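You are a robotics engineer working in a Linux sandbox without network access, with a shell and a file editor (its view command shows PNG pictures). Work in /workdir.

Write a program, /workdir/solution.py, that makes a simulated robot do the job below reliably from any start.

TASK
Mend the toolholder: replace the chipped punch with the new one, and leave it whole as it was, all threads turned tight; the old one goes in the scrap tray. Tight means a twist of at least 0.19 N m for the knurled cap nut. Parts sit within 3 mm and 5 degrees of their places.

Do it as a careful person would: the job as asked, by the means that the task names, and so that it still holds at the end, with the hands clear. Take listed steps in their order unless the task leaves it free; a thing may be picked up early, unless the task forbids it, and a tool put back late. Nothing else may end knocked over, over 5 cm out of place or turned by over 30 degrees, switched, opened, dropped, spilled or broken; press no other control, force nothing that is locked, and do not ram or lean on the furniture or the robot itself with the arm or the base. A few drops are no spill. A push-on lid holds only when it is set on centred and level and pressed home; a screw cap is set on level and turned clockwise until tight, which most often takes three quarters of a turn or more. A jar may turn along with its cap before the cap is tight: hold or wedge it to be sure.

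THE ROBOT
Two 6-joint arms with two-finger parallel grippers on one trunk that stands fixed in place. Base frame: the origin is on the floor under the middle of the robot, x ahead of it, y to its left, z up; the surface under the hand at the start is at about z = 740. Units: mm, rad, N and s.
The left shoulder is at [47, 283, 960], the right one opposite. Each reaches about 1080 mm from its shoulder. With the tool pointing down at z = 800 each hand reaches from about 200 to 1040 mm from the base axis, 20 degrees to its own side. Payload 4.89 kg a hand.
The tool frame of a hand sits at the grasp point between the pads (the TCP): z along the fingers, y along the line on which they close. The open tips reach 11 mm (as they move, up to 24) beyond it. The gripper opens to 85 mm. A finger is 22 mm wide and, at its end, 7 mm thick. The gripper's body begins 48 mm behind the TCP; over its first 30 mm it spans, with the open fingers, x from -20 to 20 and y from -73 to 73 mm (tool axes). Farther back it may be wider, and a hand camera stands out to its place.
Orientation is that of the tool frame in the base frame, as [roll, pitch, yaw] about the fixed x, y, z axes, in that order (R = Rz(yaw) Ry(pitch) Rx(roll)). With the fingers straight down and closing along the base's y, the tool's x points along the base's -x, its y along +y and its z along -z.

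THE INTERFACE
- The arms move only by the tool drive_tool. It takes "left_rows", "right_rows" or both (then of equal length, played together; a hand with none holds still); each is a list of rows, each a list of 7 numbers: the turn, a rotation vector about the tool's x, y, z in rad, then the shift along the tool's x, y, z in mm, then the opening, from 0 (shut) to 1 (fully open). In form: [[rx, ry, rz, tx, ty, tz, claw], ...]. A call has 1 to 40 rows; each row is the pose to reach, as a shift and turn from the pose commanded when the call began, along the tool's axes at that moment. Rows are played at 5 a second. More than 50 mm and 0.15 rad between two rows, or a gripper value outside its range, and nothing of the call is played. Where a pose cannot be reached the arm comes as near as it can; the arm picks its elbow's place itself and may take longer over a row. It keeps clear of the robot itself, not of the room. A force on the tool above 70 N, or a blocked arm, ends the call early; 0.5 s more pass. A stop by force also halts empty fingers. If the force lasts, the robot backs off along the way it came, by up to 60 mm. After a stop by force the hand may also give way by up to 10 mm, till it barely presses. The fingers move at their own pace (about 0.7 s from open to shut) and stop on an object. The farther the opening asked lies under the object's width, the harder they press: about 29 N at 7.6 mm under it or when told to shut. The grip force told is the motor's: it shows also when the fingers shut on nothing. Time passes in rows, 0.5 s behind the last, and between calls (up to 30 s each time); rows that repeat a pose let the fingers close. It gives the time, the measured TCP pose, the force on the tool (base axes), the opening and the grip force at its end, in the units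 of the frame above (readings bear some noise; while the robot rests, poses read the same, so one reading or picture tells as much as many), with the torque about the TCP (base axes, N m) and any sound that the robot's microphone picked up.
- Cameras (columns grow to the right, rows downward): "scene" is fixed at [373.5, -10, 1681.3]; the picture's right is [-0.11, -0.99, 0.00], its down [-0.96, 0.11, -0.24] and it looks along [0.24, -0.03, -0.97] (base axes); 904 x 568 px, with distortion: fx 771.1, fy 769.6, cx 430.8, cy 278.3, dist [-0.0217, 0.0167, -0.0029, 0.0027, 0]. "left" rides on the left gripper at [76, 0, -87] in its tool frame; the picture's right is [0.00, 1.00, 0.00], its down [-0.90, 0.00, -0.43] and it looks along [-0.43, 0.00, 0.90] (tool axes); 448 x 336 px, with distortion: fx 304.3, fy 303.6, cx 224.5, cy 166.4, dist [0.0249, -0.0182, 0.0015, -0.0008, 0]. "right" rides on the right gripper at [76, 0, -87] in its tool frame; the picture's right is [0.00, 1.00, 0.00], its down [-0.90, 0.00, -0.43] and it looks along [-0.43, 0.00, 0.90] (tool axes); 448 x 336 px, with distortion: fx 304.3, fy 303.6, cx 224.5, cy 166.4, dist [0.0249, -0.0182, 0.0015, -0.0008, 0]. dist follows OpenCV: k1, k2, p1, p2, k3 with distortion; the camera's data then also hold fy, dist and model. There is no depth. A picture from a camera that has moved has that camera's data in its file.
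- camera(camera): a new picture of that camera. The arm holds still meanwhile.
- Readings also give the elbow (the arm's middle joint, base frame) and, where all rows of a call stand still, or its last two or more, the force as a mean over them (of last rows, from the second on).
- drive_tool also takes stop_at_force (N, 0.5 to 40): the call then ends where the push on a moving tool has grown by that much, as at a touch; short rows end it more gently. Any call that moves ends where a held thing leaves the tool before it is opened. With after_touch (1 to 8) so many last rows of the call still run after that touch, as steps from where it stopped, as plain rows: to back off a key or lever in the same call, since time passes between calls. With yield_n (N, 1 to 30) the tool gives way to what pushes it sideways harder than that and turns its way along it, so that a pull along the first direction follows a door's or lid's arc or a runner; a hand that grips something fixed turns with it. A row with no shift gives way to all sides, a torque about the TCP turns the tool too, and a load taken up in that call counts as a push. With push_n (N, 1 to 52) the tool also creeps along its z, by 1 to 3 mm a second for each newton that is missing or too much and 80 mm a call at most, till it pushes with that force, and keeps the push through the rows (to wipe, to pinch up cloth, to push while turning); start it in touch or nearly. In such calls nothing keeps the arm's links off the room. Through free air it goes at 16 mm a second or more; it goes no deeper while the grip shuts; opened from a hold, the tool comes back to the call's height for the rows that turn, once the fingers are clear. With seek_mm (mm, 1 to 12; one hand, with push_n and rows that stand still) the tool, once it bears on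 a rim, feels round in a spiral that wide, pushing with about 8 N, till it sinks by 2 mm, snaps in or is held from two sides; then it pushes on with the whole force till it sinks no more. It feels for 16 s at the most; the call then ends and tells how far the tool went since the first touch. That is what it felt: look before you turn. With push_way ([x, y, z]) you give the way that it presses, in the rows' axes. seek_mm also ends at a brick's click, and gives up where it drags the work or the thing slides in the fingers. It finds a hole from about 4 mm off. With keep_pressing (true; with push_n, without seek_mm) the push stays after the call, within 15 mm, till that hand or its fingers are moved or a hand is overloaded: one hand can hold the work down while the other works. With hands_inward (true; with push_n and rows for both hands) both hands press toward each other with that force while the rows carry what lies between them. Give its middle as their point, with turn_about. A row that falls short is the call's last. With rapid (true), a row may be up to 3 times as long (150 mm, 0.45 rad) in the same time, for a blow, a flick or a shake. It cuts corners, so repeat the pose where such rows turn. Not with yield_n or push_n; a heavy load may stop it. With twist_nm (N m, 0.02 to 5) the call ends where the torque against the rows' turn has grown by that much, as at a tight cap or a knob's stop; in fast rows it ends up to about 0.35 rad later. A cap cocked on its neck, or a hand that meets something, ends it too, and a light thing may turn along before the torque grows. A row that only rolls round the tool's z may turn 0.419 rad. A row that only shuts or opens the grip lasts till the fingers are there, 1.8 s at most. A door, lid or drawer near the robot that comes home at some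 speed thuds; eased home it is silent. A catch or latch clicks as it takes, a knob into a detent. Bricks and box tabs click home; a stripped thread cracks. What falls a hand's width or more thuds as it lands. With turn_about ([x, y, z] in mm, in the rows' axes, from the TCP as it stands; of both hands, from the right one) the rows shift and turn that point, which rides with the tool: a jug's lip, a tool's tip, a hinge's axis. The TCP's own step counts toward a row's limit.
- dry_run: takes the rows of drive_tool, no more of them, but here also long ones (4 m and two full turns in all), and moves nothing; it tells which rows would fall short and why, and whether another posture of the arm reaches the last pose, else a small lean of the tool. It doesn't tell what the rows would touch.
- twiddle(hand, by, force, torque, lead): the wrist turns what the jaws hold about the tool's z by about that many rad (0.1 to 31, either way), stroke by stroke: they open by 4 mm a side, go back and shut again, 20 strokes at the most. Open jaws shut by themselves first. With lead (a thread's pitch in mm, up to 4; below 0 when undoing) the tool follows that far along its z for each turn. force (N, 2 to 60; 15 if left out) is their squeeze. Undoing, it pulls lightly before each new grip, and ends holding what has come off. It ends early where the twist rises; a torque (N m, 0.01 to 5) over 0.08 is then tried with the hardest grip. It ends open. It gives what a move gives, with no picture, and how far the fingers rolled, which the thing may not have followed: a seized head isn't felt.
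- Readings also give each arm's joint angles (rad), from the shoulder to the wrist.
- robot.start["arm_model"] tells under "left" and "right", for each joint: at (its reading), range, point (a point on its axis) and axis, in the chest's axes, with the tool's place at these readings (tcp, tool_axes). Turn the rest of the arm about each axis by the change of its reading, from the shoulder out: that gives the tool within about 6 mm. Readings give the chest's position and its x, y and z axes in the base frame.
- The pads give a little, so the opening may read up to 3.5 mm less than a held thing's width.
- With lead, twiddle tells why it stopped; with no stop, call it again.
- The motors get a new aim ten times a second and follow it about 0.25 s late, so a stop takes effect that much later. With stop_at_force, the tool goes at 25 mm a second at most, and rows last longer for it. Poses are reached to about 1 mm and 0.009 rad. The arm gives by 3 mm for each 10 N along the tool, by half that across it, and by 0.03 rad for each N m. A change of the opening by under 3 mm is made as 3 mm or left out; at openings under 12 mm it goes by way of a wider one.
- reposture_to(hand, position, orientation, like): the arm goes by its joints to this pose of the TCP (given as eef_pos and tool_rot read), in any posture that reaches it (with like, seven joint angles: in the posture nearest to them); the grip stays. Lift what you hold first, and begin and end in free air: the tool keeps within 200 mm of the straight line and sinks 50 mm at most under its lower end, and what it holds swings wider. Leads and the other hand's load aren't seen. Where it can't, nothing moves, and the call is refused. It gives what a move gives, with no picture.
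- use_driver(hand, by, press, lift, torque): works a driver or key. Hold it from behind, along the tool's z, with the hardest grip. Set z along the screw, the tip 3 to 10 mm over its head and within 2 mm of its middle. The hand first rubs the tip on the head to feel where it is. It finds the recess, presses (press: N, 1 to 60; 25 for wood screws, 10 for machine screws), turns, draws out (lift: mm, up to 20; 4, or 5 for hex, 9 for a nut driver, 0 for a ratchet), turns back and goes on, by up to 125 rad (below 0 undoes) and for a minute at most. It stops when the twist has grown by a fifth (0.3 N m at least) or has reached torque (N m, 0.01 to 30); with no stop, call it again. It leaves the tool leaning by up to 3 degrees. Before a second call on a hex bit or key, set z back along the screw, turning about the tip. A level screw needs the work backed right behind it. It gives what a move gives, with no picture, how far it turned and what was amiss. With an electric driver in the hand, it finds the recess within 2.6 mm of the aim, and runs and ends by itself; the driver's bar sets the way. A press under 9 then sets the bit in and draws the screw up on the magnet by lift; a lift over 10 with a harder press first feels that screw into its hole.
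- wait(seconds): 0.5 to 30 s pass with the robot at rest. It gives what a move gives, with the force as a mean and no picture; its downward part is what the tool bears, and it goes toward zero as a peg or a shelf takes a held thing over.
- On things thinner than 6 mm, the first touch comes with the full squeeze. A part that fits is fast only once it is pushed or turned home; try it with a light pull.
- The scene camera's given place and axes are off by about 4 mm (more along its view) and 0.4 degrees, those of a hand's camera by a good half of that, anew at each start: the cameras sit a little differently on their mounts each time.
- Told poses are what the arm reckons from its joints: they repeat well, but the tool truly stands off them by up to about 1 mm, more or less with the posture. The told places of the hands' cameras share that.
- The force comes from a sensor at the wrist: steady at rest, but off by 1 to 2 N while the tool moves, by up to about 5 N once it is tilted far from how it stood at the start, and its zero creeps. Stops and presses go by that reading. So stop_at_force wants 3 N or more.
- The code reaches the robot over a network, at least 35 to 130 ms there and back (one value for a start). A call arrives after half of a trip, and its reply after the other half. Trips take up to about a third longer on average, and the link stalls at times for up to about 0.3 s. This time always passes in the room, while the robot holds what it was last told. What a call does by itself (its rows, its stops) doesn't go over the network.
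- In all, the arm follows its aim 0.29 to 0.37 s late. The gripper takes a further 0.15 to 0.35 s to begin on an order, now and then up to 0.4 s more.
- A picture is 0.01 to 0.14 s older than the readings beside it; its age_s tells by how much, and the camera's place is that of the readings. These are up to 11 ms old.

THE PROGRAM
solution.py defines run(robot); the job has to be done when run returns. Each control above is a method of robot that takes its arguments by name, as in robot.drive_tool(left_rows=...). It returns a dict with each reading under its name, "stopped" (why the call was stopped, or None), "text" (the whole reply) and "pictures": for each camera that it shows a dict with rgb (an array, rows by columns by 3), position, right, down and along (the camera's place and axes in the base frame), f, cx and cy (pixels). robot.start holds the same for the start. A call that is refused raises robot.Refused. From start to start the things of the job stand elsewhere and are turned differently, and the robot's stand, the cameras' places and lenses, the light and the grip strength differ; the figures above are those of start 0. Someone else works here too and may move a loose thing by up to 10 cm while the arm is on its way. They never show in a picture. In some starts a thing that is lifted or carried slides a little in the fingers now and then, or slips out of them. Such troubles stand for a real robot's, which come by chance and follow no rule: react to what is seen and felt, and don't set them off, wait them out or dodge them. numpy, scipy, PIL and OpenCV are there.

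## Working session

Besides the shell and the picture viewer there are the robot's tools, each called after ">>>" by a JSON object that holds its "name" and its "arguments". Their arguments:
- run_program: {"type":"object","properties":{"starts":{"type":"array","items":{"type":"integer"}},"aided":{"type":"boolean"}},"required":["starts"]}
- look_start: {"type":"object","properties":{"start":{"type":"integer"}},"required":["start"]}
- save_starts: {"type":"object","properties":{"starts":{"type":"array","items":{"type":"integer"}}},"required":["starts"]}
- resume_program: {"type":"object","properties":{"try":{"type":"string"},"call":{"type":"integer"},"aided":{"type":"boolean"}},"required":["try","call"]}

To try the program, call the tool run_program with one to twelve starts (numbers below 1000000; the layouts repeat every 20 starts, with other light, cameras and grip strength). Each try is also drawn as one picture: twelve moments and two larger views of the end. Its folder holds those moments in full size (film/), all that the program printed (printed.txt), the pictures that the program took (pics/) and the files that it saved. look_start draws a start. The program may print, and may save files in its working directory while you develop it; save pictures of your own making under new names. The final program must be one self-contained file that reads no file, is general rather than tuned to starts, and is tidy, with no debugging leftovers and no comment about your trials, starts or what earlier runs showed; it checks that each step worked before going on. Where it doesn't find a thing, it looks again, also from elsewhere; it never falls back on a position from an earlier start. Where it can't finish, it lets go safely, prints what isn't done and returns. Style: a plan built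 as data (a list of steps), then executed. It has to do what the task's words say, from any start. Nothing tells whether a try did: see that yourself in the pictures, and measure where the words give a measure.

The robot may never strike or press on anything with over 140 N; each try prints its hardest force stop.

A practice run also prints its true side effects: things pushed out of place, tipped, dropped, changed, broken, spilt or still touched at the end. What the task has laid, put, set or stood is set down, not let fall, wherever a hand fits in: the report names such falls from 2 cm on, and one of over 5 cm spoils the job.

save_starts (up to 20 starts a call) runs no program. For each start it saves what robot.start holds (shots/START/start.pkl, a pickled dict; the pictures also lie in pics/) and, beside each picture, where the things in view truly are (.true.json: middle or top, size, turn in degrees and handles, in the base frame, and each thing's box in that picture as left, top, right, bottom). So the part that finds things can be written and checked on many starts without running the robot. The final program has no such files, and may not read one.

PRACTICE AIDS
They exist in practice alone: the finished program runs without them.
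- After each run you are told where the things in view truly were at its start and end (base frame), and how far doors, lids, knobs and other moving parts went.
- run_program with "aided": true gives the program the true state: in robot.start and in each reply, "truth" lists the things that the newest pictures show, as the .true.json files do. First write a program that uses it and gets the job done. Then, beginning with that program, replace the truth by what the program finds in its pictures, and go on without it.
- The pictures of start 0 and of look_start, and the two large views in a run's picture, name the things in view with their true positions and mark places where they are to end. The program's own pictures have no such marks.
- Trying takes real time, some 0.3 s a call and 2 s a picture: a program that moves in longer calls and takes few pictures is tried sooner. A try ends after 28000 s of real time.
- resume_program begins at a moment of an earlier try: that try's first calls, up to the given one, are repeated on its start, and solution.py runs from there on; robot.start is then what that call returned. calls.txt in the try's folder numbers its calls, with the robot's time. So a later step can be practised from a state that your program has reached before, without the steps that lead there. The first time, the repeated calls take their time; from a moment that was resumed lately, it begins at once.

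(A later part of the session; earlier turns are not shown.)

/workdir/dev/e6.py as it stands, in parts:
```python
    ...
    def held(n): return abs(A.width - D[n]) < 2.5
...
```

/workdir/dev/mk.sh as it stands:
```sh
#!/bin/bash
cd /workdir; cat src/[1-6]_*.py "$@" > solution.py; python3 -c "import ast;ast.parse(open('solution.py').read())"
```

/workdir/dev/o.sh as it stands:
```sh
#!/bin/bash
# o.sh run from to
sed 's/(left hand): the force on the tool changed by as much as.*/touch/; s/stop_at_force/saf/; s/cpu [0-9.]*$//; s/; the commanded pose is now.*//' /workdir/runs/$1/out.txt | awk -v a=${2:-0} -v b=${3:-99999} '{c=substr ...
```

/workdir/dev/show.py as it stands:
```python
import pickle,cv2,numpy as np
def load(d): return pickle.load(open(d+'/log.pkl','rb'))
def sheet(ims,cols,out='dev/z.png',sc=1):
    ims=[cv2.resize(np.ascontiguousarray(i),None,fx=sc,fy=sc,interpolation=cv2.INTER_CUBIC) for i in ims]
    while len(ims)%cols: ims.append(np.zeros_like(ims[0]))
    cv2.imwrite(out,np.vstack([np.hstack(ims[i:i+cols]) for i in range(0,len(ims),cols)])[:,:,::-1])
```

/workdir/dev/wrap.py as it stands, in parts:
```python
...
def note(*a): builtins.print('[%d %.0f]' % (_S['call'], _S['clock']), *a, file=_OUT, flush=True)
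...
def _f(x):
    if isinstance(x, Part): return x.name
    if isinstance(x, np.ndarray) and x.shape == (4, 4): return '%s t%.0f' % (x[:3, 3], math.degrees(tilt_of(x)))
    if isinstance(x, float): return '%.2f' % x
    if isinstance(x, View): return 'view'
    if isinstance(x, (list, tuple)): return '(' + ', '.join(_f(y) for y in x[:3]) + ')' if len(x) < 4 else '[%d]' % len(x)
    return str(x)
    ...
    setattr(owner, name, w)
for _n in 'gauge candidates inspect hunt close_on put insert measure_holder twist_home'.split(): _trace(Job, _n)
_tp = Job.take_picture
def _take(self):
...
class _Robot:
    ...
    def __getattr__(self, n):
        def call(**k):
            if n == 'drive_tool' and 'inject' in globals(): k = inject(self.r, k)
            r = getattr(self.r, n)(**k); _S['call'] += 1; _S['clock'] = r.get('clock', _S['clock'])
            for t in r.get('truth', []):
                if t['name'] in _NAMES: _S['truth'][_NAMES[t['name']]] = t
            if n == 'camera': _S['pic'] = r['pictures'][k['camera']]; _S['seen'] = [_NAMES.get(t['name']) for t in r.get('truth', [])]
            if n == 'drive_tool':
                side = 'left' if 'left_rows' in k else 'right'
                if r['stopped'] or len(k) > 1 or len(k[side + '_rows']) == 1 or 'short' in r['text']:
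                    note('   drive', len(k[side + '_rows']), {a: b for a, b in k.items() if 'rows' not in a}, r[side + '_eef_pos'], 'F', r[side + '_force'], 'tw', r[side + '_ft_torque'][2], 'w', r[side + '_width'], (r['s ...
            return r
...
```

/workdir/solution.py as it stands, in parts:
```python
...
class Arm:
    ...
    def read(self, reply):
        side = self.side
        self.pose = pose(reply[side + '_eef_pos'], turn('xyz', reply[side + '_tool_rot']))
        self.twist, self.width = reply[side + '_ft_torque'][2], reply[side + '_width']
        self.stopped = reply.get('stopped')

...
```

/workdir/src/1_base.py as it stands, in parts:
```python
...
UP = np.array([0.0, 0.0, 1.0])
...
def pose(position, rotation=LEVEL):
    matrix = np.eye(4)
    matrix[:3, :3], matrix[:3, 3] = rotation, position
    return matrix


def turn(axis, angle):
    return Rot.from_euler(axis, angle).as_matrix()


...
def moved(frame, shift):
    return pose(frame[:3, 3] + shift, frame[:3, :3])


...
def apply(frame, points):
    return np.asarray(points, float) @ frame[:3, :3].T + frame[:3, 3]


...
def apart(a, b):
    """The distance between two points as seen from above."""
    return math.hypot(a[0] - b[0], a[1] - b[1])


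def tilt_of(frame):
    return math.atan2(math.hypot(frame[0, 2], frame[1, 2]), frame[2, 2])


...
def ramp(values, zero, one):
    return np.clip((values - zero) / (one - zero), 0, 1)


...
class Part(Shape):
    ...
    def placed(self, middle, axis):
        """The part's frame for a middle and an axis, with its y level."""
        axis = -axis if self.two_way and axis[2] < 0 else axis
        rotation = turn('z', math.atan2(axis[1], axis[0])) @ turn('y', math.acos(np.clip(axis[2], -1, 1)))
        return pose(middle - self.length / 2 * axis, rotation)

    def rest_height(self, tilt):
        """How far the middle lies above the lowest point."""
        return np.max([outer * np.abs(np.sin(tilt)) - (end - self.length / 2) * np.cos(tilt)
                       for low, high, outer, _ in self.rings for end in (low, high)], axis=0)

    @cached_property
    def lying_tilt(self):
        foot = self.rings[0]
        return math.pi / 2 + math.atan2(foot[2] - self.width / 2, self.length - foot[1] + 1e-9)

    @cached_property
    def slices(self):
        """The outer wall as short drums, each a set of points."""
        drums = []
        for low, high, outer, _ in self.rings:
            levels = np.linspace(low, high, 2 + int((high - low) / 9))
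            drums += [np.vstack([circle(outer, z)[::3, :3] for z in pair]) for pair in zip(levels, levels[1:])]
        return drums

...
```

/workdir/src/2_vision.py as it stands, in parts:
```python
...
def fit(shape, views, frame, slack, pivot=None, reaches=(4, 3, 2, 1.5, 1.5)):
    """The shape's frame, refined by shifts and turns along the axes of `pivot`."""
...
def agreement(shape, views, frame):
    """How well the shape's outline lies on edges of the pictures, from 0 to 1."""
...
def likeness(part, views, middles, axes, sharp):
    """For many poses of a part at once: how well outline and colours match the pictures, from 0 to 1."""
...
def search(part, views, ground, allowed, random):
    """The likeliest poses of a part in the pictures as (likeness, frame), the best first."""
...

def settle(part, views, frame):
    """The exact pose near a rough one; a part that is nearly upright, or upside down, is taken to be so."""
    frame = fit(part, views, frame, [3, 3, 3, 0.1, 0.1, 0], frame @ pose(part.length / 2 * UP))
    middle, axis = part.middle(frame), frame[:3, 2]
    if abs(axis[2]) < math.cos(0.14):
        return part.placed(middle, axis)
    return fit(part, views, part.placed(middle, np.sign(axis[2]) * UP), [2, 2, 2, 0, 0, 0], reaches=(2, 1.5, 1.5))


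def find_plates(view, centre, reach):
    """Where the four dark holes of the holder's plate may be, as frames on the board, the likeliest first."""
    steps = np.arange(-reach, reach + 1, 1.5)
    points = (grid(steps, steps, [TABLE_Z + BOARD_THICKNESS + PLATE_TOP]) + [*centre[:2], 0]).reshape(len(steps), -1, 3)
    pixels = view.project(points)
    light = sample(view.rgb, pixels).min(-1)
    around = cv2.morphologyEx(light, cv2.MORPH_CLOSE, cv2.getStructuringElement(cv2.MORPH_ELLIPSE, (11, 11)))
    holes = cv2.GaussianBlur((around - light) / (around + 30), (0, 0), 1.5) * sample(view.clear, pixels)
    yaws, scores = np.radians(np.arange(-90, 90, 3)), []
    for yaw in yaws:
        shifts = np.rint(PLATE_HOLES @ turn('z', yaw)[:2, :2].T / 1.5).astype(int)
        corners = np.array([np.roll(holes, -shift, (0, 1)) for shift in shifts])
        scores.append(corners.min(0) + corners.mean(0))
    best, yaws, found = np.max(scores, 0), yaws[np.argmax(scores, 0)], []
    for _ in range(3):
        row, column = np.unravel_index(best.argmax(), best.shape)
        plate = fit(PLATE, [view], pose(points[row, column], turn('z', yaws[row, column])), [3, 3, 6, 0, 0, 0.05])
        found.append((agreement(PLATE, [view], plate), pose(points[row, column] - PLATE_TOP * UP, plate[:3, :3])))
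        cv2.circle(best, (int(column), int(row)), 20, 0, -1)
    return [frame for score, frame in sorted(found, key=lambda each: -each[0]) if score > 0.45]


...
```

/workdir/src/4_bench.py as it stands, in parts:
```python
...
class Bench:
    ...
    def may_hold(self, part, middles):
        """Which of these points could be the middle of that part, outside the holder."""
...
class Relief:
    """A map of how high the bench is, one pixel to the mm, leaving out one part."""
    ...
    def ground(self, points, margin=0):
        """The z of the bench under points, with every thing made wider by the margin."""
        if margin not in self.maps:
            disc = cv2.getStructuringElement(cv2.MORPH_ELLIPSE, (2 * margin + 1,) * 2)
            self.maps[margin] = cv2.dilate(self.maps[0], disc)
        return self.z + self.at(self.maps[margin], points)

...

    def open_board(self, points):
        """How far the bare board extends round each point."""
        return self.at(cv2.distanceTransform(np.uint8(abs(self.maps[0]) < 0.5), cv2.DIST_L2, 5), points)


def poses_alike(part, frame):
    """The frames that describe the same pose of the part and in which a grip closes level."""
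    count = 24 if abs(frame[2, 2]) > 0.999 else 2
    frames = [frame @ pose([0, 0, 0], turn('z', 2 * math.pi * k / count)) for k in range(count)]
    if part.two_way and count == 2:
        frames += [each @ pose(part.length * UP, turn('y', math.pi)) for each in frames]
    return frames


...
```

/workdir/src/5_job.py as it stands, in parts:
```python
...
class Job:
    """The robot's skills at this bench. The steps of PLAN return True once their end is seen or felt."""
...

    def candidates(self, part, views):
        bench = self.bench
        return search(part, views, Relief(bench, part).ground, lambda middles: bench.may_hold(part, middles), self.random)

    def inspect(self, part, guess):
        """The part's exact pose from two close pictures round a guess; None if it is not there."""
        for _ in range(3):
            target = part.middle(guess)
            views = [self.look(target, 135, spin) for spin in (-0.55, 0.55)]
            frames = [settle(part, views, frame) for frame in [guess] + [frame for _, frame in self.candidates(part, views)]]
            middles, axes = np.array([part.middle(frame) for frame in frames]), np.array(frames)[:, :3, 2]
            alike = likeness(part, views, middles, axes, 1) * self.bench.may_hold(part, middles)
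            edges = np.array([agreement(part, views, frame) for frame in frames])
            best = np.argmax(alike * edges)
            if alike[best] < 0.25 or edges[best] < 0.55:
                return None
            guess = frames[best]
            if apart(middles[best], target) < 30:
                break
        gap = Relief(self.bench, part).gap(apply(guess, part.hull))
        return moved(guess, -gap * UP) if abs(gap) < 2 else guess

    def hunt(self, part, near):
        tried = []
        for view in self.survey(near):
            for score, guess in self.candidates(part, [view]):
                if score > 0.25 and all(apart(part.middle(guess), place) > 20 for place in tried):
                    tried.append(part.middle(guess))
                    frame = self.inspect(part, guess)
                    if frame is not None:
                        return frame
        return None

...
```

View /workdir/dev/z.png

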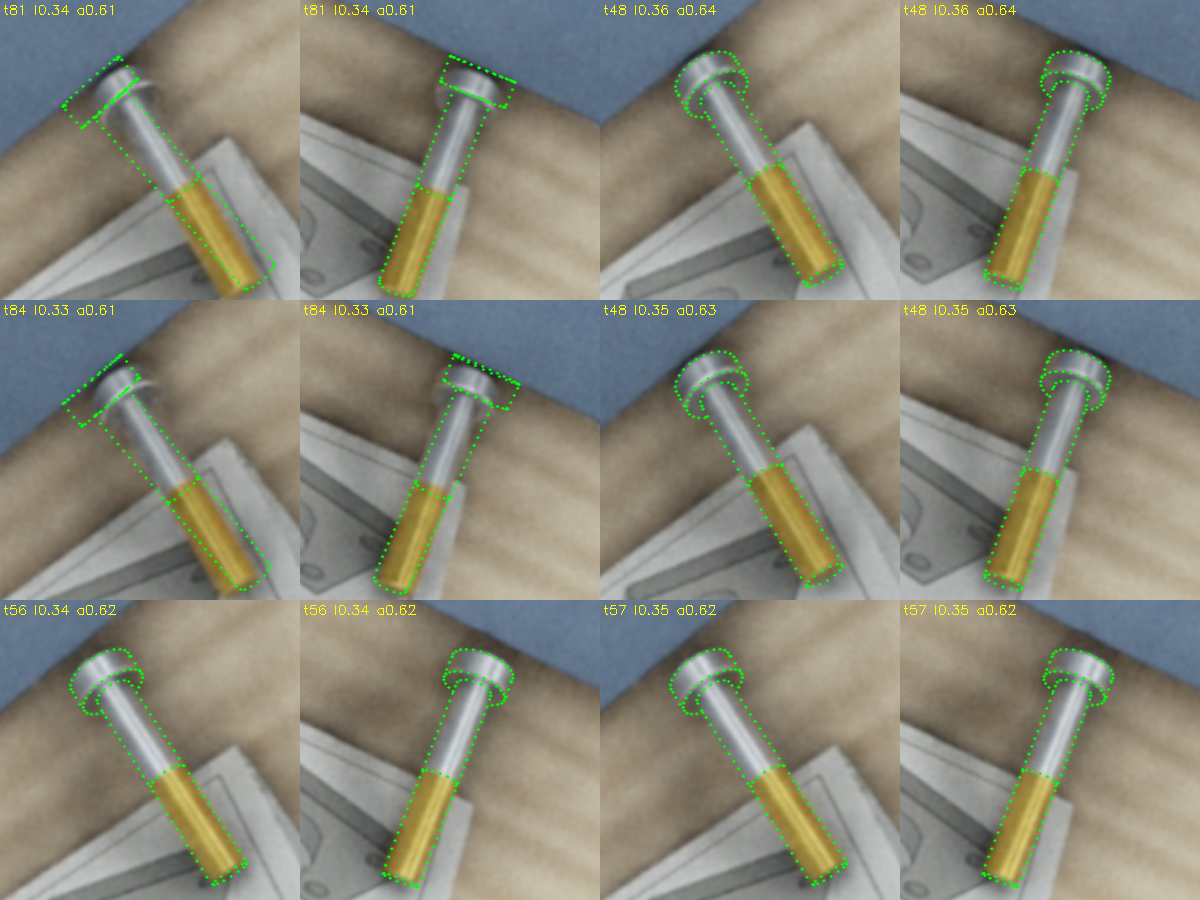

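View /workdir/dev/z2.png

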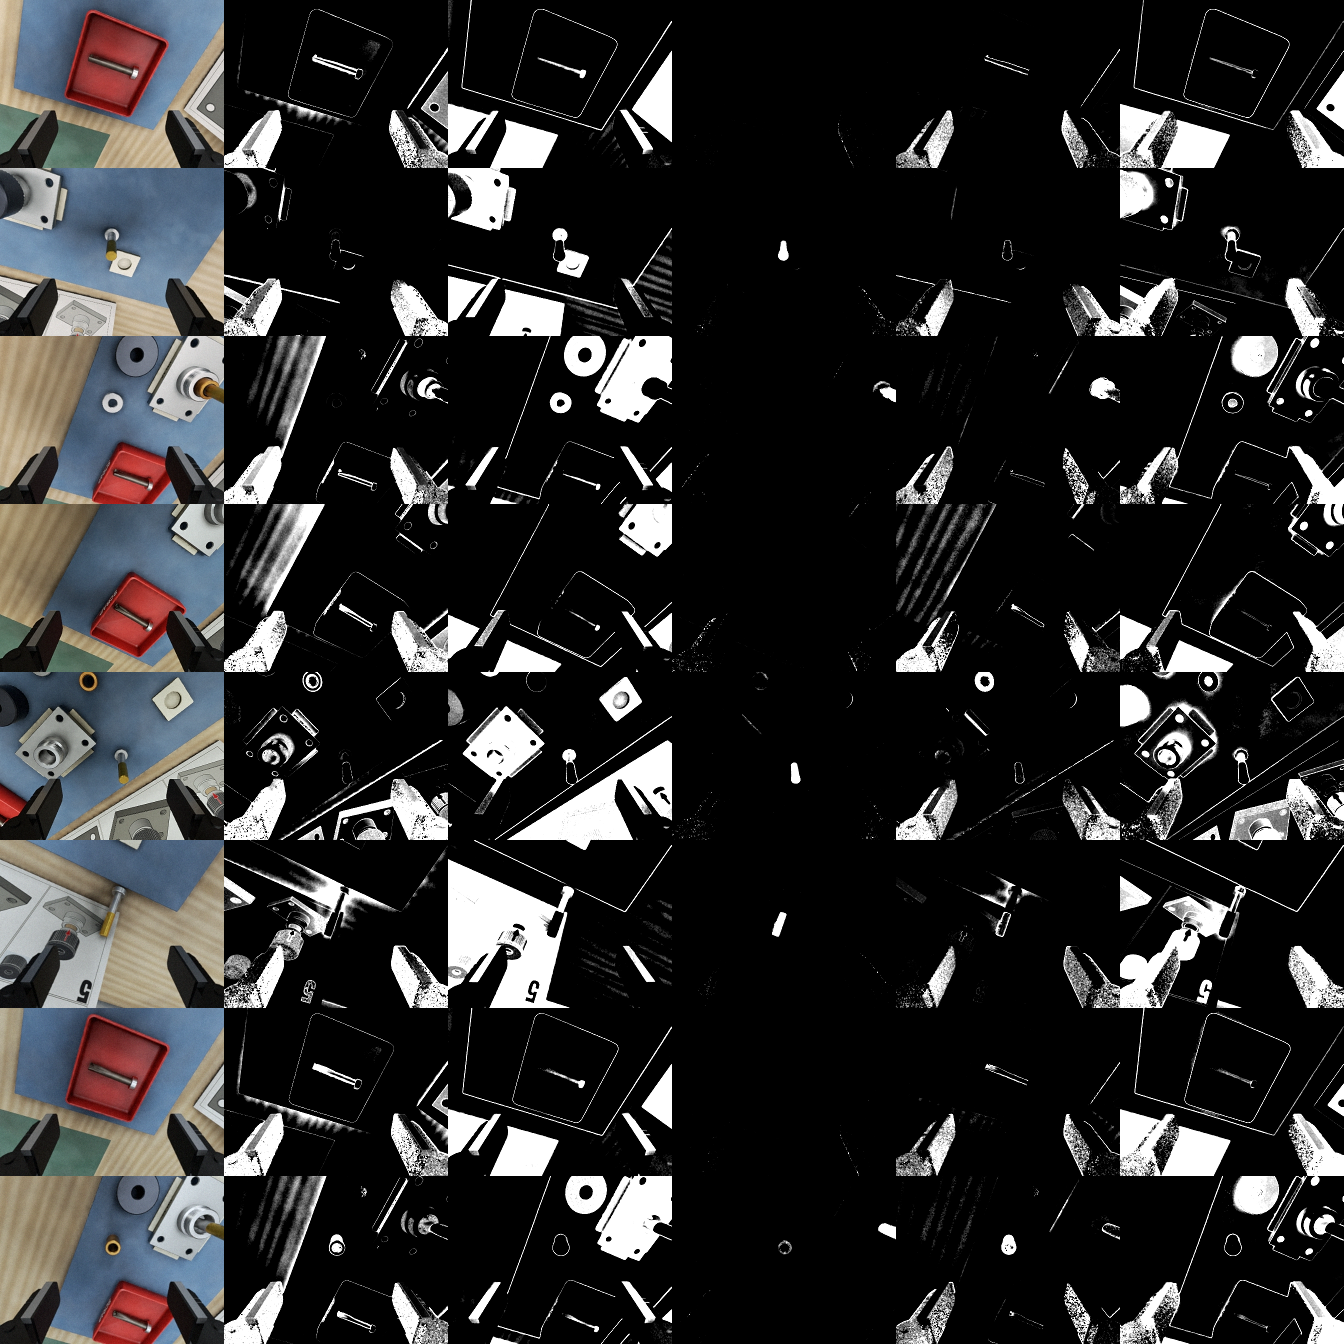

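```bash
cd /workdir && python3 - <<'E'
p='src/2_vision.py'; s=open(p).read()
old=s[s.index("def settle("):s.index("def find_plates(")]
new='''def settle(part, views, frame):
    """Exact poses near a rough one: the one that fits freely and, if one is near, that of a stable rest."""
    frame = fit(part, views, frame, [3, 3, 3, 0.1, 0.1, 0], frame @ pose(part.length / 2 * UP))
    middle = part.middle(frame)
    frames = [part.placed(middle, frame[:3, 2])]
    tilt, heading = tilt_of(frames[0]), math.atan2(frames[0][1, 2], frames[0][0, 2])
    for rest in part.stable_tilts:
        if abs(tilt - rest) < 0.5:
            resting = part.placed(middle, turn('yz', [rest, heading])[:, 2])
            frames.append(fit(part, views, resting, [2, 2, 2, 0, 0, 0.1 * math.sin(rest)], pose(middle), (3, 2, 1.5, 1.5)))
    return frames


'''
s=s.replace(old,new)
open(p,'w').write(s)
p='src/1_base.py'; s=open(p).read()
s=s.replace('''    @cached_property
    def slices''','''    @cached_property
    def stable_tilts(self):
        return [0.0, self.lying_tilt] + ([] if self.solid or self.two_way else [math.pi])

    @cached_property
    def slices''')
open(p,'w').write(s)
p='src/4_bench.py'; s=open(p).read()
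s=s.replace('''    def open_board(''','''    def plausibility(self, part, frame):
        """How well a pose suits the bench, up to 1: a part rests on something, and leans only against something."""
        points = apply(frame, part.hull)
        touching = 1 - 0.3 * ramp(abs(self.gap(points)), 2.5, 9)
        if min(abs(tilt_of(frame) - tilt) for tilt in part.stable_tilts) < 1e-3:
            return touching
        return touching * (0.88 if np.ptp(self.ground(points, 3)) > 2 else 0.7)

    def open_board(''')
open(p,'w').write(s)
p='src/5_job.py'; s=open(p).read()
old=s[s.index("            frames = [settle(part"):s.index("    def hunt(")]
new='''            score, guess = recognise(part, views, self.bench, guess, self.random)
            if score < 0.14:
                return None
            if apart(part.middle(guess), target) < 30:
                break
        gap = Relief(self.bench, part).gap(apply(guess, part.hull))
        return moved(guess, -gap * UP) if abs(gap) < 2 else guess

'''
s=s.replace(old,new)
s=s.replace('''    def candidates(self, part, views):
        bench = self.bench
        return search(part, views, Relief(bench, part).ground, lambda middles: bench.may_hold(part, middles), self.random)

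''','')
s=s.replace("self.candidates(part, [view])","candidates(part, [view], self.bench, self.random)")
open(p,'w').write(s)
p='src/4_bench.py'; s=open(p).read()
s=s.replace('''def poses_alike(''','''def candidates(part, views, bench, random):
    return search(part, views, Relief(bench, part).ground, lambda middles: bench.may_hold(part, middles), random)


def recognise(part, views, bench, guess, random):
    """The best exact pose of a part in the pictures, near the guess or elsewhere, as (score, frame)."""
    rough = [guess] + [frame for _, frame in candidates(part, views, bench, random)]
    frames, relief = [frame for each in rough for frame in settle(part, views, each)], Relief(bench, part)
    middles = np.array([part.middle(frame) for frame in frames])
    scores = likeness(part, views, middles, np.array(frames)[:, :3, 2], 1) * bench.may_hold(part, middles)
    scores *= [agreement(part, views, frame) * relief.plausibility(part, frame) for frame in frames]
    return scores.max(), frames[scores.argmax()]


def poses_alike(''')
open(p,'w').write(s)
p='dev/wrap.py'; s=open(p).read()
s=s.replace("'gauge candidates inspect","'gauge inspect")
s=s.replace("_tp = Job.take_picture","""def _gtrace(name):
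    fn = globals()[name]
    def w(part, views, *a):
        r = fn(part, views, *a); _LOG[-1].setdefault('asks', []).append((name, part.name, len(views), a[1] if name == 'recognise' else None))
        note(name, part.name, len(views), '->', _f(r)); return r
    globals()[name] = w
_gtrace('candidates'); _gtrace('recognise')
_tp = Job.take_picture""")
s=s.replace("if isinstance(x, float)","if isinstance(x, (float, np.floating))")
open(p,'w').write(s)
E
cat > dev/inj.py <<'E'

_R = np.random.default_rng(int(abs(time.time() * 1000)) % 100000); _DONE = {}
def inject(robot, k):
    job = _S.get('job')
    if not job or not job.held or 'push_n' in k: return k
    key = job.arm.side + '_rows'; rows = np.array(k[key]); name = job.held.part.name
    far = np.linalg.norm(rows[-1, 3:6])
    tag = (name, _S['step'])
    if far < 30 or len(rows) < 3 or _DONE.get(tag, 0) >= 1 or _R.random() > 0.3 or 'stop_at_force' in k and k['stop_at_force'] < 9: return k
    _DONE[tag] = _DONE.get(tag, 0) + 1
    cut = _R.integers(1, len(rows))
    rows = rows[:cut + 1]
    rows[-1] = rows[-2]; rows[-1, 6] = min(1, (job.held.part.width + 8) / 85)
    note('INJECT drop', name, cut)
    if len(rows) > 2 and _R.random() < 0.6: rows[-2, 6] = rows[-1, 6]
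    _S['cut'] = True
    return dict(k, **{key: rows.tolist()})
E
python3 - <<'E'
p='/workdir/dev/wrap.py'; s=open(p).read()
s=s.replace("            for t in r.get('truth', []):\n                if t['name']","            if _S.pop('cut', False): r = dict(r, stopped='the held thing left the tool')\n            for t in r.get('truth', []):\n                if t['name']")
open(p,'w').write(s)
E
dev/mk.sh dev/wrap.py dev/inj.py; python3 -c "
import solution" ; ls
```

```text
dev
out.txt
pics
runs
shots
solution.py
src
start0
```

>>> {"name": "run_program", "arguments": {"starts": [1,2,4,5], "aided": true}}

```text
start 1: the program ran to its end; ended at 549 s after 271 calls; force stops 0; side effects: none; picture: runs/012_start1/film.png
truly, at the start (base frame, mm): punch middle [715.0, 131.0, 789.0], turned 31.0 degrees; knurled cap nut middle [660.0, 10.0, 805.0], turned -90.0 degrees; chipped punch middle [660.0, 10.0, 807.0], turned -90.0 degrees; holder scrap top [670.0, -185.0, 756.0], turned -90.0 degrees; scrap tray middle [670.0, -185.0, 766.0], turned -90.0 degrees; toolholder middle [660.0, 10.0, 774.0], turned -90.0 degrees; toolholder board middle [660.0, 10.0, 749.0], turned -90.0 degrees
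truly, at the end (base frame, mm): punch middle [660.0, 10.0, 807.0], turned 37.0 degrees; clamping sleeve middle [660.0, 10.0, 793.0], turned -88.0 degrees; thrust washer middle [602.0, 60.0, 756.0], turned -121.0 degrees; knurled cap nut middle [576.0, 9.0, 768.0], turned -63.0 degrees; chipped punch middle [670.0, -187.0, 765.0], turned 89.0 degrees; holder scrap top [670.0, -185.0, 756.0], turned -90.0 degrees; toolholder middle [660.0, 10.0, 774.0], turned -90.0 degrees; toolholder board middle [660.0, 10.0, 749.0], turned -90.0 degrees; scrap tray middle [670.0, -185.0, 766.0], turned -90.0 degrees; toolholder leaflet middle [908.0, 86.0, 873.0], turned -90.0 degrees; cloth middle [576.0, -670.0, 761.0], its own corners [[486.0, -755.0, 750.0], [486.0, -649.0, 747.0], [654.0, -665.0, 741.0], [588.0, -773.0, 746.0]], 23% lying open
unscrew the cap nut and put it aside: the cap nut slipped out; trying again
take off the washer: the washer slipped out; trying again
put in the new punch: the new punch slipped out; trying again
put the sleeve back: the sleeve slipped out; trying again
put the washer back: the hand cannot get at the washer; trying again
put the washer back: the hand cannot get at the washer; trying again
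put the washer back: the hand cannot get at the washer; trying again
put the washer back: the hand cannot get at the washer; trying again
put the washer back: the hand cannot get at the washer; trying again
put the washer back: the hand cannot get at the washer; trying again
put the washer back: the hand cannot get at the washer; trying again
put the washer back: the hand cannot get at the washer; trying again
put the washer back: the hand cannot get at the washer; trying again
put the washer back: the hand cannot get at the washer; trying again
put the washer back: the hand cannot get at the washer; trying again
put the washer back: the hand cannot get at the washer; trying again
Stopped, because it did not work in 12 rounds. Not done: put the washer back; set the cap nut on; turn the cap nut tight; take the hand away

start 2: the program ran to its end; ended at 535 s after 258 calls; force stops 0; side effects: none; picture: runs/012_start2/film.png
truly, at the start (base frame, mm): punch middle [673.0, -165.0, 789.0], turned 19.0 degrees; knurled cap nut middle [610.0, -90.0, 805.0], turned -90.0 degrees; chipped punch middle [610.0, -90.0, 807.0], turned -90.0 degrees; holder scrap top [620.0, -285.0, 756.0], turned -90.0 degrees; toolholder middle [610.0, -90.0, 774.0], turned -90.0 degrees; toolholder board middle [610.0, -90.0, 749.0], turned -90.0 degrees; scrap tray middle [620.0, -285.0, 766.0], turned -90.0 degrees; toolholder leaflet middle [863.0, -166.0, 873.0], turned -91.0 degrees; cloth middle [526.0, -770.0, 761.0], its own corners [[436.0, -855.0, 750.0], [436.0, -749.0, 747.0], [604.0, -764.0, 741.0], [538.0, -873.0, 746.0]], 23% lying open
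truly, at the end (base frame, mm): punch middle [610.0, -90.0, 807.0], turned 18.0 degrees; clamping sleeve middle [610.0, -90.0, 793.0], turned -89.0 degrees; thrust washer middle [611.0, -91.0, 812.0], turned -90.0 degrees; knurled cap nut middle [610.0, -90.0, 804.0], turned 129.0 degrees; chipped punch middle [620.0, -281.0, 765.0], turned 83.0 degrees; holder scrap top [620.0, -285.0, 756.0], turned -90.0 degrees; cloth middle [526.0, -770.0, 761.0], its own corners [[436.0, -855.0, 750.0], [436.0, -749.0, 747.0], [604.0, -764.0, 741.0], [538.0, -873.0, 746.0]], 23% lying open; scrap tray middle [620.0, -285.0, 766.0], turned -90.0 degrees
take off the sleeve: the sleeve slipped out; trying again
lay the chipped punch in the scrap tray: the chipped punch slipped out; trying again
set the cap nut on: the cap nut slipped out; trying again
set the cap nut on: something is in the way of the cap nut; trying again
The toolholder is mended.

start 4: the program ran to its end; ended at 492 s after 286 calls; force stops 0; side effects: none; picture: runs/012_start4/film.png
truly, at the start (base frame, mm): punch middle [631.0, 234.0, 789.0], turned -125.0 degrees; knurled cap nut middle [660.0, 110.0, 805.0], turned -90.0 degrees; chipped punch middle [660.0, 110.0, 807.0], turned -90.0 degrees; holder scrap top [670.0, -85.0, 756.0], turned -90.0 degrees; scrap tray middle [670.0, -85.0, 766.0], turned -90.0 degrees; toolholder middle [660.0, 110.0, 774.0], turned -90.0 degrees; toolholder board middle [660.0, 110.0, 749.0], turned -90.0 degrees; cloth middle [576.0, -570.0, 761.0], its own corners [[486.0, -655.0, 750.0], [486.0, -549.0, 747.0], [654.0, -565.0, 741.0], [588.0, -673.0, 746.0]], 23% lying open; toolholder leaflet middle [904.0, 133.0, 873.0], turned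 -90.0 degrees
truly, at the end (base frame, mm): punch middle [660.0, 109.0, 807.0], turned -124.0 degrees; clamping sleeve middle [660.0, 110.0, 793.0], turned -133.0 degrees; thrust washer middle [615.0, 145.0, 764.0], turned -72.0 degrees; knurled cap nut middle [577.0, 110.0, 768.0], turned -45.0 degrees; chipped punch middle [670.0, -84.0, 765.0], turned -125.0 degrees; holder scrap top [670.0, -85.0, 756.0], turned -90.0 degrees; toolholder middle [660.0, 110.0, 774.0], turned -89.0 degrees; toolholder board middle [660.0, 110.0, 749.0], turned -90.0 degrees; scrap tray middle [670.0, -85.0, 766.0], turned -90.0 degrees; toolholder leaflet middle [904.0, 133.0, 873.0], turned -90.0 degrees; cloth middle [576.0, -570.0, 761.0], its own corners [[486.0, -655.0, 750.0], [486.0, -549.0, 747.0], [654.0, -565.0, 741.0], [588.0, -673.0, 746.0]], 23% lying open
take off the washer: the washer slipped out; trying again
take off the sleeve: the sleeve slipped out; trying again
lay the chipped punch in the scrap tray: the chipped punch slipped out; trying again
put the washer back: the washer slipped out; trying again
put the washer back: the hand cannot get at the washer; trying again
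put the washer back: the hand cannot get at the washer; trying again
put the washer back: the hand cannot get at the washer; trying again
put the washer back: the hand cannot get at the washer; trying again
put the washer back: the hand cannot get at the washer; trying again
put the washer back: the hand cannot get at the washer; trying again
put the washer back: the hand cannot get at the washer; trying again
put the washer back: the hand cannot get at the washer; trying again
put the washer back: the hand cannot get at the washer; trying again
put the washer back: the hand cannot get at the washer; trying again
put the washer back: the hand cannot get at the washer; trying again
Stopped, because it did not work in 12 rounds. Not done: put the washer back; set the cap nut on; turn the cap nut tight; take the hand away

start 5: the program ran to its end; ended at 724 s after 349 calls; force stops 0; side effects: none; picture: runs/012_start5/film.png
truly, at the start (base frame, mm): punch middle [778.0, 183.0, 789.0], turned 158.0 degrees; knurled cap nut middle [660.0, 60.0, 805.0], turned -90.0 degrees; chipped punch middle [660.0, 60.0, 807.0], turned -90.0 degrees; holder scrap top [670.0, -135.0, 756.0], turned -90.0 degrees; scrap tray middle [670.0, -135.0, 766.0], turned -90.0 degrees; toolholder middle [660.0, 60.0, 774.0], turned -90.0 degrees; toolholder board middle [660.0, 60.0, 749.0], turned -90.0 degrees
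truly, at the end (base frame, mm): punch middle [660.0, 60.0, 807.0], turned 158.0 degrees; clamping sleeve middle [660.0, 60.0, 793.0], turned 143.0 degrees; thrust washer middle [660.0, 60.0, 812.0], turned -97.0 degrees; knurled cap nut middle [660.0, 60.0, 804.0], turned 52.0 degrees; chipped punch middle [670.0, -135.0, 764.0], turned 90.0 degrees; holder scrap top [670.0, -135.0, 756.0], turned -90.0 degrees; cloth middle [576.0, -620.0, 761.0], its own corners [[486.0, -705.0, 750.0], [486.0, -599.0, 747.0], [654.0, -615.0, 741.0], [588.0, -723.0, 746.0]], 23% lying open
unscrew the cap nut and put it aside: the cap nut slipped out; trying again
take off the sleeve: the sleeve slipped out; trying again
lay the chipped punch in the scrap tray: the chipped punch slipped out; trying again
put the sleeve back: the sleeve slipped out; trying again
put the washer back: the washer slipped out; trying again
set the cap nut on: the cap nut slipped out; trying again
The toolholder is mended.
```

```bash
cd /workdir && for s in 1 4; do dev/o.sh 012_start$s | grep -v drive | grep -A9 "== put the washer" ; done; cat > dev/t7.py <<'E'
from lib import *
ims=[]
for d in ('012_start1','012_start4'):
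    L=load('runs/'+d); S=[e for e in L if e.get('asks')][-1]; i=[k for k,e in enumerate(L) if e is S][0]
    for e in L[i-1:i+1]:
        ims.append(e['pic']['rgb'])
sheet(ims,2,sc=1.4)
E
python3 dev/t7.py
```

```text
[172 373] == put the washer back
[177 380] candidates washer 2 -> ((0.76, [603.   59.2 752. ] t12), (0.39, [799.9 108.3 755.2] t41), (0.35, [794.9 -12.6 759.9] t40))
[177 380] recognise washer 2 -> (0.56, [601.9  60.  752.6] t0)
[177 380] inspect washer [601.7  60.3 752.6] t0 -> [601.9  60.  752.6] t0 TRUE [602.0, 60.0, 756.0] t0 err [-0.1 -0.   0.6] 
[179 382] PRINT put the washer back: the hand cannot get at the washer; trying again
[185 397] candidates washer 2 -> ((0.76, [603.1  59.7 752.8] t9), (0.40, [808.7  93.6 748.3] t39), (0.35, [803.5 -15.9 752.9] t39))
[185 397] recognise washer 2 -> (0.55, [601.9  60.  752.7] t0)
[185 397] inspect washer [601.9  60.  752.6] t0 -> [601.9  60.  752.7] t0 TRUE [602.0, 60.0, 756.0] t0 err [-0.1 -0.   0.7] 
[187 399] PRINT put the washer back: the hand cannot get at the washer; trying again
[193 415] candidates washer 2 -> ((0.71, [603.3  59.9 750.1] t6), (0.40, [791.4 104.8 762. ] t39), (0.33, [709.4 158.3 767.8] t78))
[184 352] == put the washer back
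[189 359] candidates washer 2 -> ((0.76, [577.8 179.9 756.3] t22), (0.48, [613.1 128.5 761.3] t64), (0.36, [611.2  99.6 767. ] t64))
[189 359] recognise washer 2 -> (0.65, [576.6 180.  751.9] t0)
[189 359] inspect washer [576.2 181.1 752.2] t0 -> [576.6 180.  752.2] t0 TRUE [576.0, 180.0, 756.0] t0 err [ 0.6 -0.   0.2] 
[192 370] close_on washer [576.6 180.  752.2] t0 -> None  
[193 371] INJECT drop washer 3
[194 373] PRINT put the washer back: the washer slipped out; trying again
[200 380] candidates washer 2 -> ((0.47, [615.3 144.6 766.1] t21), (0.38, [808.5 220.2 746.9] t41), (0.34, [804.9 107.6 749.3] t41))
[200 380] recognise washer 2 -> (0.35, [616.9 144.7 762.9] t29)
[200 380] inspect washer [618.1 145.4 759.3] t0 -> [616.9 144.7 762.7] t29 TRUE [615.0, 145.0, 764.0] t38 err [-0.  -0.1  2.2] 
```

View /workdir/dev/z.png

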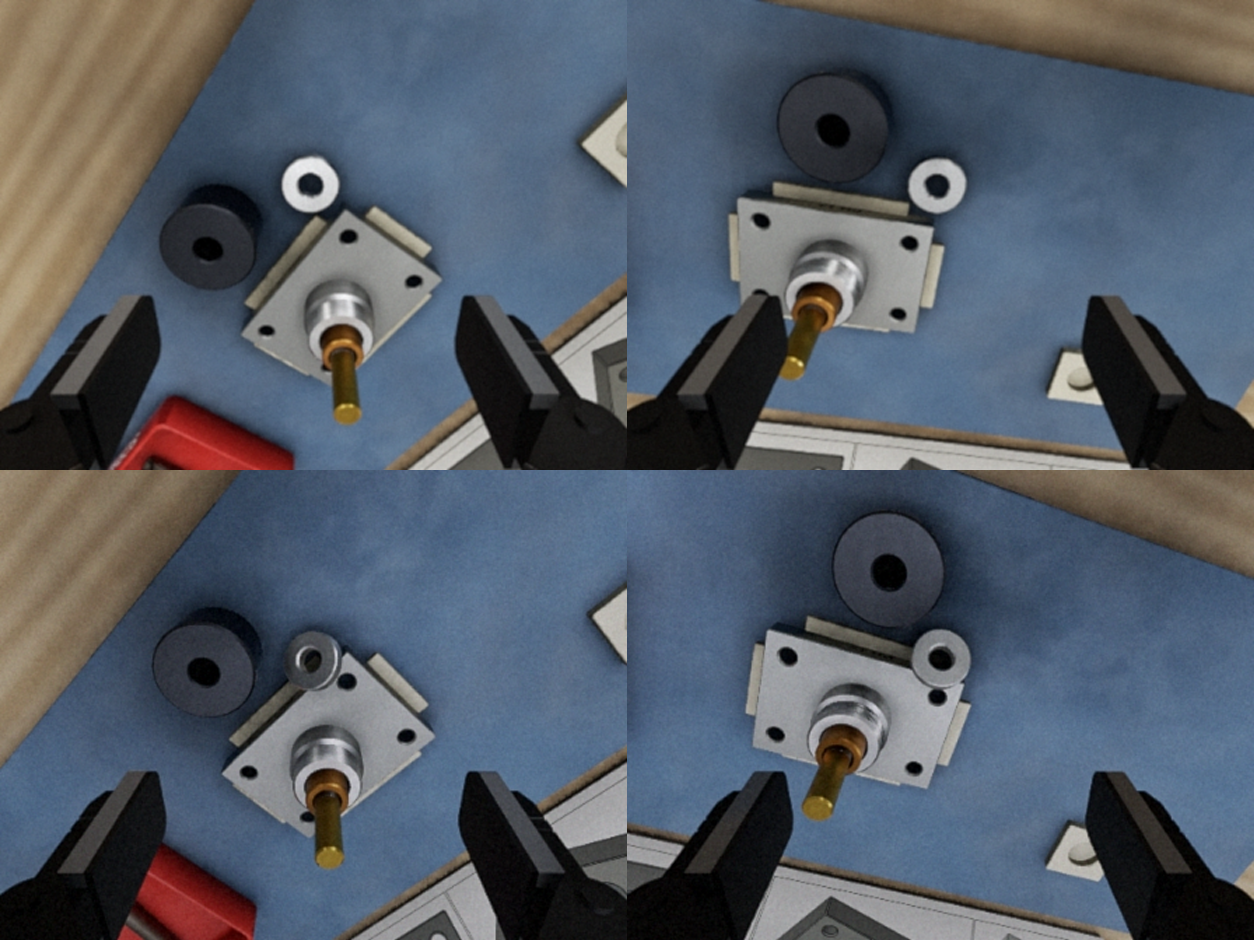

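```bash
cd /workdir && for s in 2 5; do dev/o.sh 012_start$s | grep -E "INJECT|PRINT|inspect|hunt|recognise|put " | cut -c1-170; echo; done; dev/o.sh 012_start2 | grep -B12 "in the way"
```

```text
[22 34] recognise new punch 2 -> (0.51, [ 672.9 -165.4  752.7] t0)
[22 34] inspect new punch [ 673.1 -166.3  752.3] t0 -> [ 672.9 -165.4  752.4] t0 TRUE [673.0, -165.0, 789.0] t0 err [-0.1 -0.4  0.4] 
[22 34] hunt new punch [610.  -90.6 752.4] -> [ 672.9 -165.4  752.4] t0  
[22 34] == unscrew the cap nut and put it aside
[56 119] put [525.9 -90.6 752.4] t0 -> True  
[70 146] put [ 526.6 -163.6  752.4] t0 -> True  
[79 164] INJECT drop sleeve 5
[80 166] PRINT take off the sleeve: the sleeve slipped out; trying again
[95 197] put [532.9  -3.4 752.4] t0 -> True  
[105 215] INJECT drop chipped punch 7
[106 218] PRINT lay the chipped punch in the scrap tray: the chipped punch slipped out; trying again
[122 254] put [ 656.3 -285.6  767.4] t94 -> True  
[127 264] recognise chipped punch 2 -> (0.23, [ 657.2 -280.1  767.8] t94)
[127 264] inspect chipped punch [ 656.3 -285.6  766.9] t94 -> [ 657.2 -280.1  767.4] t94 TRUE [621.0, -281.0, 765.0] t94 err [-0.6 -0.6 -0.2] 
[130 267] == put in the new punch
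[134 272] recognise new punch 2 -> (0.51, [ 673.2 -165.8  752.8] t0)
[134 272] inspect new punch [ 672.9 -165.4  752.4] t0 -> [ 673.2 -165.8  752.4] t0 TRUE [673.0, -165.0, 789.0] t0 err [ 0.2 -0.8  0.4] 
[144 291] == put the sleeve back
[149 297] recognise sleeve 2 -> (0.57, [533.4  -4.  752.4] t0)
[149 297] inspect sleeve [532.9  -3.4 752.3] t0 -> [533.4  -4.  752.4] t0 TRUE [533.0, -3.0, 767.0] t0 err [ 0.4 -1.   0.4] 
[161 331] == put the washer back
[166 338] recognise washer 2 -> (0.65, [ 527.1 -164.3  752.3] t0)
[166 338] inspect washer [ 526.6 -163.6  752.2] t0 -> [ 527.1 -164.3  752.4] t0 TRUE [527.0, -163.0, 756.0] t0 err [ 0.1 -1.3  0.4] 
[181 370] recognise cap nut 2 -> (0.44, [526.8 -91.3 754.3] t0)
[181 370] inspect cap nut [525.9 -90.6 752.2] t0 -> [526.8 -91.3 752.4] t0 TRUE [527.0, -91.0, 768.0] t0 err [-0.2 -0.3  0.9] 
[185 380] INJECT drop cap nut 1
[186 381] PRINT set the cap nut on: the cap nut slipped out; trying again
[192 389] recognise cap nut 2 -> (0.34, [554.9 -92.3 761.2] t18)
[192 389] inspect cap nut [554.8 -91.2 752.4] t0 -> [554.9 -92.3 760. ] t18 TRUE [550.0, -91.0, 775.0] t19 err [-0.2 -1.   0.7] 
[196 397] PRINT set the cap nut on: something is in the way of the cap nut; trying again
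[202 406] recognise cap nut 2 -> (0.43, [ 515.4 -129.7  753.5] t0)
[206 412] recognise cap nut 2 -> (0.44, [ 514.8 -129.7  754.5] t0)
[206 412] inspect cap nut [554.9 -92.3 760. ] t18 -> [ 514.8 -129.7  754.5] t0 TRUE [515.0, -129.0, 768.0] t0 err [-0.2 -0.7  3. ] 
[258 535] PRINT The toolholder is mended.

[24 38] recognise new punch 2 -> (0.46, [777.9 183.8 752. ] t0)
[24 38] inspect new punch [780.4 183.6 752.5] t2 -> [777.9 183.8 752.4] t0 TRUE [778.0, 183.0, 789.0] t0 err [-0.1  0.8  0.4] 
[24 38] hunt new punch [659.7  60.5 752.4] -> [777.9 183.8 752.4] t0  
[24 38] == unscrew the cap nut and put it aside
[54 114] INJECT drop cap nut 2
[55 116] PRINT unscrew the cap nut and put it aside: the cap nut slipped out; trying again
[67 139] put [575.2  60.1 752.4] t0 -> False  
[71 144] put [575.5  28.1 752.4] t0 -> True  
[85 173] put [575.   92.1 752.4] t0 -> True  
[95 196] INJECT drop sleeve 4
[96 198] PRINT take off the sleeve: the sleeve slipped out; trying again
[102 206] recognise sleeve 2 -> (0.36, [534.8 160.5 762.6] t90)
[106 212] recognise sleeve 2 -> (0.33, [534.9 160.6 762.2] t90)
[106 212] inspect sleeve [582.5 147.9 752.4] t0 -> [534.9 160.6 762.7] t90 TRUE [550.0, 157.0, 763.0] t90 err [-0.5  0.2 -0.3] 
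[115 231] INJECT drop chipped punch 7
[116 234] PRINT lay the chipped punch in the scrap tray: the chipped punch slipped out; trying again
[132 271] put [ 706.6 -135.1  767.4] t94 -> True  
[137 282] recognise chipped punch 2 -> (0.32, [ 706.4 -134.1  767.4] t94)
[137 282] inspect chipped punch [ 706.6 -135.1  767.4] t94 -> [ 706.4 -134.1  767.4] t94 TRUE [670.0, -135.0, 764.0] t94 err [-0.6  0.6  0.8] 
[140 285] == put in the new punch
[144 290] recognise new punch 2 -> (0.45, [777.5 183.7 753.2] t0)
[144 290] inspect new punch [777.9 183.8 752.4] t0 -> [777.5 183.7 752.4] t0 TRUE [778.0, 183.0, 789.0] t0 err [-0.5  0.7  0.4] 
[154 310] == put the sleeve back
[159 316] recognise sleeve 2 -> (0.34, [563.9 153.9 763.1] t90)
[159 316] inspect sleeve [534.9 160.6 762.7] t90 -> [563.9 153.9 762.7] t90 TRUE [550.0, 157.0, 763.0] t90 err [-0.7  0.3 -0.3] 
[169 338] put [598.3 164.3 752.4] t0 -> True  
[174 346] recognise sleeve 2 -> (0.57, [598.5 163.8 751.7] t0)
[174 346] inspect sleeve [598.3 164.3 751.7] t0 -> [598.5 163.8 752.4] t0 TRUE [599.0, 163.0, 767.0] t180 err [-0.5  0.8  0.4] 
[178 356] INJECT drop sleeve 4
[179 358] PRINT put the sleeve back: the sleeve slipped out; trying again
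[188 373] recognise sleeve 2 -> (0.58, [656.7 161.1 753. ] t0)
[192 379] recognise sleeve 2 -> (0.56, [657.3 161.3 751.4] t0)
[192 379] inspect sleeve [659.3  60.9 778.4] t0 -> [657.3 161.3 752.4] t0 TRUE [657.0, 161.0, 767.0] t180 err [0.3 0.3 0.4] 
[202 406] == put the washer back
[207 412] recognise washer 2 -> (0.67, [574.9  91.8 751.5] t0)
[207 412] inspect washer [575.   92.1 752.4] t0 -> [574.9  91.8 752.4] t0 TRUE [575.0, 91.0, 756.0] t0 err [-0.1  0.8  0.4] 
[210 422] INJECT drop washer 1
[211 424] PRINT put the washer back: the washer slipped out; trying again
[217 433] recognise washer 2 -> (0.66, [574.1  92.  751.8] t0)
[217 433] inspect washer [574.7  91.7 752.4] t0 -> [574.1  92.  752.4] t0 TRUE [574.0, 92.0, 756.0] t0 err [ 0.1 -0.   0.4] 
[232 465] recognise cap nut 2 -> (0.40, [565.   27.8 753.9] t0)
[232 465] inspect cap nut [575.5  28.1 752.4] t0 -> [565.   27.8 752.4] t0 TRUE [565.0, 27.0, 768.0] t0 err [-0.   0.8  0.9] 
[236 475] INJECT drop cap nut 3
[237 478] PRINT set the cap nut on: the cap nut slipped out; trying again
[243 485] recognise cap nut 2 -> (0.06, [506.   40.9 760.2] t78)
[243 485] inspect cap nut [636.2  52.7 766.4] t0 -> None  
[254 502] recognise cap nut 2 -> (0.28, [527.3  49.  750.6] t26)
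[254 502] inspect cap nut [520.9  59.3 750.7] t30 -> [527.3  49.  751.6] t26 TRUE [520.0, 49.0, 765.0] t153 err [-0.1  0.1  1.3] 
[254 502] hunt cap nut [636.2  52.8 782.9] -> [527.3  49.  751.6] t26  
[264 521] put [575.7  60.1 752.4] t0 -> True  
[269 528] recognise cap nut 2 -> (0.25, [575.3  60.6 788.8] t180)
[269 528] inspect cap nut [575.7  60.1 752.4] t0 -> [575.3  60.6 788.8] t180 TRUE [576.0, 60.0, 768.0] t180 err [-0.7  0.6  4.3] 
[279 561] put [559.  136.2 776.8] t90 -> True  
[284 568] recognise cap nut 2 -> (0.44, [564.7 142.7 774.8] t90)
[284 568] inspect cap nut [559.  136.2 776.8] t90 -> [564.7 142.7 774.8] t90 TRUE [580.0, 138.0, 776.0] t90 err [ 0.6  0.4 -1.2] 
[294 591] put [575.6  60.2 752.4] t0 -> True  
[299 599] recognise cap nut 2 -> (0.37, [574.2  60.5 753.7] t0)
[299 599] inspect cap nut [575.6  60.2 752.4] t0 -> [574.2  60.5 752.4] t0 TRUE [574.0, 60.0, 768.0] t0 err [0.2 0.5 0.9] 
[349 724] PRINT The toolholder is mended.

[181 370] inspect cap nut [525.9 -90.6 752.2] t0 -> [526.8 -91.3 752.4] t0 TRUE [527.0, -91.0, 768.0] t0 err [-0.2 -0.3  0.9] 
[183 376]    drive 18 {'saf': 6} [526.0, -91.2, 783.0] F [0.3, -0.4, 0.2] tw 0.01 w 63.3  
[184 378]    drive 1 {} [526.0, -91.3, 783.2] F [-0.2, -0.5, 0.1] tw 0.01 w 48.7  
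[184 378] close_on cap nut [526.8 -91.3 752.4] t0 -> None  
[185 380] INJECT drop cap nut 1
[186 381]    drive 2 {} [554.0, -91.2, 883.1] F [-0.3, 0.2, 0.0] tw -0.01 w 56.3 the held thing left the tool 
[186 381] PRINT set the cap nut on: the cap nut slipped out; trying again
[187 383]    drive 1 {} [553.9, -91.2, 883.0] F [-0.3, 0.2, -0.1] tw 0.0 w 62.4  
[192 389] candidates cap nut 2 -> ((0.47, [555.  -91.7 762.6] t20))
[192 389] recognise cap nut 2 -> (0.34, [554.9 -92.3 761.2] t18)
[192 389] inspect cap nut [554.8 -91.2 752.4] t0 -> [554.9 -92.3 760. ] t18 TRUE [550.0, -91.0, 775.0] t19 err [-0.2 -1.   0.7] 
[196 397]    drive 17 {'saf': 6} [546.2, -91.4, 804.1] F [0.8, -0.6, 0.2] tw 0.06 w 63.3 stopped in row 16 touch
[196 397] PRINT set the cap nut on: something is in the way of the cap nut; trying again
```

```bash
cd /workdir && dev/o.sh 012_start5 50 72 | cut -c1-150; cat > dev/t7.py <<'E'
from lib import *
ims=[]
for d,calls in (('012_start2',(190,192,200)),('012_start5',(241,252,254,267,269,282))):
    E={e['call']:e for e in load('runs/'+d)}
    ims+=[E[c]['pic']['rgb'] for c in calls]
sheet(ims,3,sc=1)
E
python3 dev/t7.py
```

```text
[52 106]    drive 1 {} [659.1, 60.6, 825.6] F [0.7, 0.2, -0.7] tw -0.01 w 48.8  
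[52 106] close_on cap nut [659.4  60.7 794.4] t0 -> None  
[54 114]    drive 12 {'saf': 9} [658.9, 60.7, 883.0] F [0.0, 0.4, -3.0] tw -0.01 w 48.8  
[54 114] INJECT drop cap nut 2
[55 116]    drive 3 {} [650.6, 60.4, 883.8] F [0.5, -0.1, -1.3] tw 0.0 w 57.2 the held thing left the tool 
[55 116] PRINT unscrew the cap nut and put it aside: the cap nut slipped out; trying again
[56 117]    drive 1 {} [650.6, 60.4, 883.8] F [0.4, 0.0, -1.0] tw 0.0 w 63.3  
[59 124]    drive 14 {'saf': 4} [659.0, 60.7, 879.0] F [0.0, -0.4, 1.7] tw 0.0 w 15.2 stopped in row 3 touch
[59 124] gauge 15 69.40 -> 102.50  
[63 129]    drive 4 {'saf': 6} [659.3, 61.2, 852.9] F [-0.3, 0.5, 0.7] tw 0.01 w 62.9  
[64 131]    drive 1 {} [659.2, 60.9, 852.9] F [-0.3, -0.5, 0.4] tw 0.01 w 48.8  
[64 131] close_on cap nut [659.2  60.9 821.9] t0 -> None  
[65 133]    drive 7 {'saf': 9} [659.7, 60.7, 883.7] F [-0.2, -0.4, -3.0] tw -0.01 w 48.8  
[67 139]    drive 19 {'saf': 5} [575.3, 60.2, 804.3] F [0.2, 0.3, -1.8] tw 0.0 w 48.8 stopped in row 19 touch
[67 139] put [575.2  60.1 752.4] t0 -> False  
[69 141]    drive 1 {'saf': 5} [576.0, 27.8, 794.5] F [0.2, 3.4, 2.9] tw -0.02 w 48.8  
[70 142]    drive 13 {'saf': 4} [575.8, 27.9, 794.4] F [-0.1, 0.7, -2.1] tw 0.01 w 48.8 stopped in row 3 touch
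[71 144]    drive 1 {} [575.8, 27.8, 794.4] F [-0.3, 0.8, 0.1] tw -0.01 w 63.3  
[71 144] put [575.5  28.1 752.4] t0 -> True  
[71 144] == take off the washer
```

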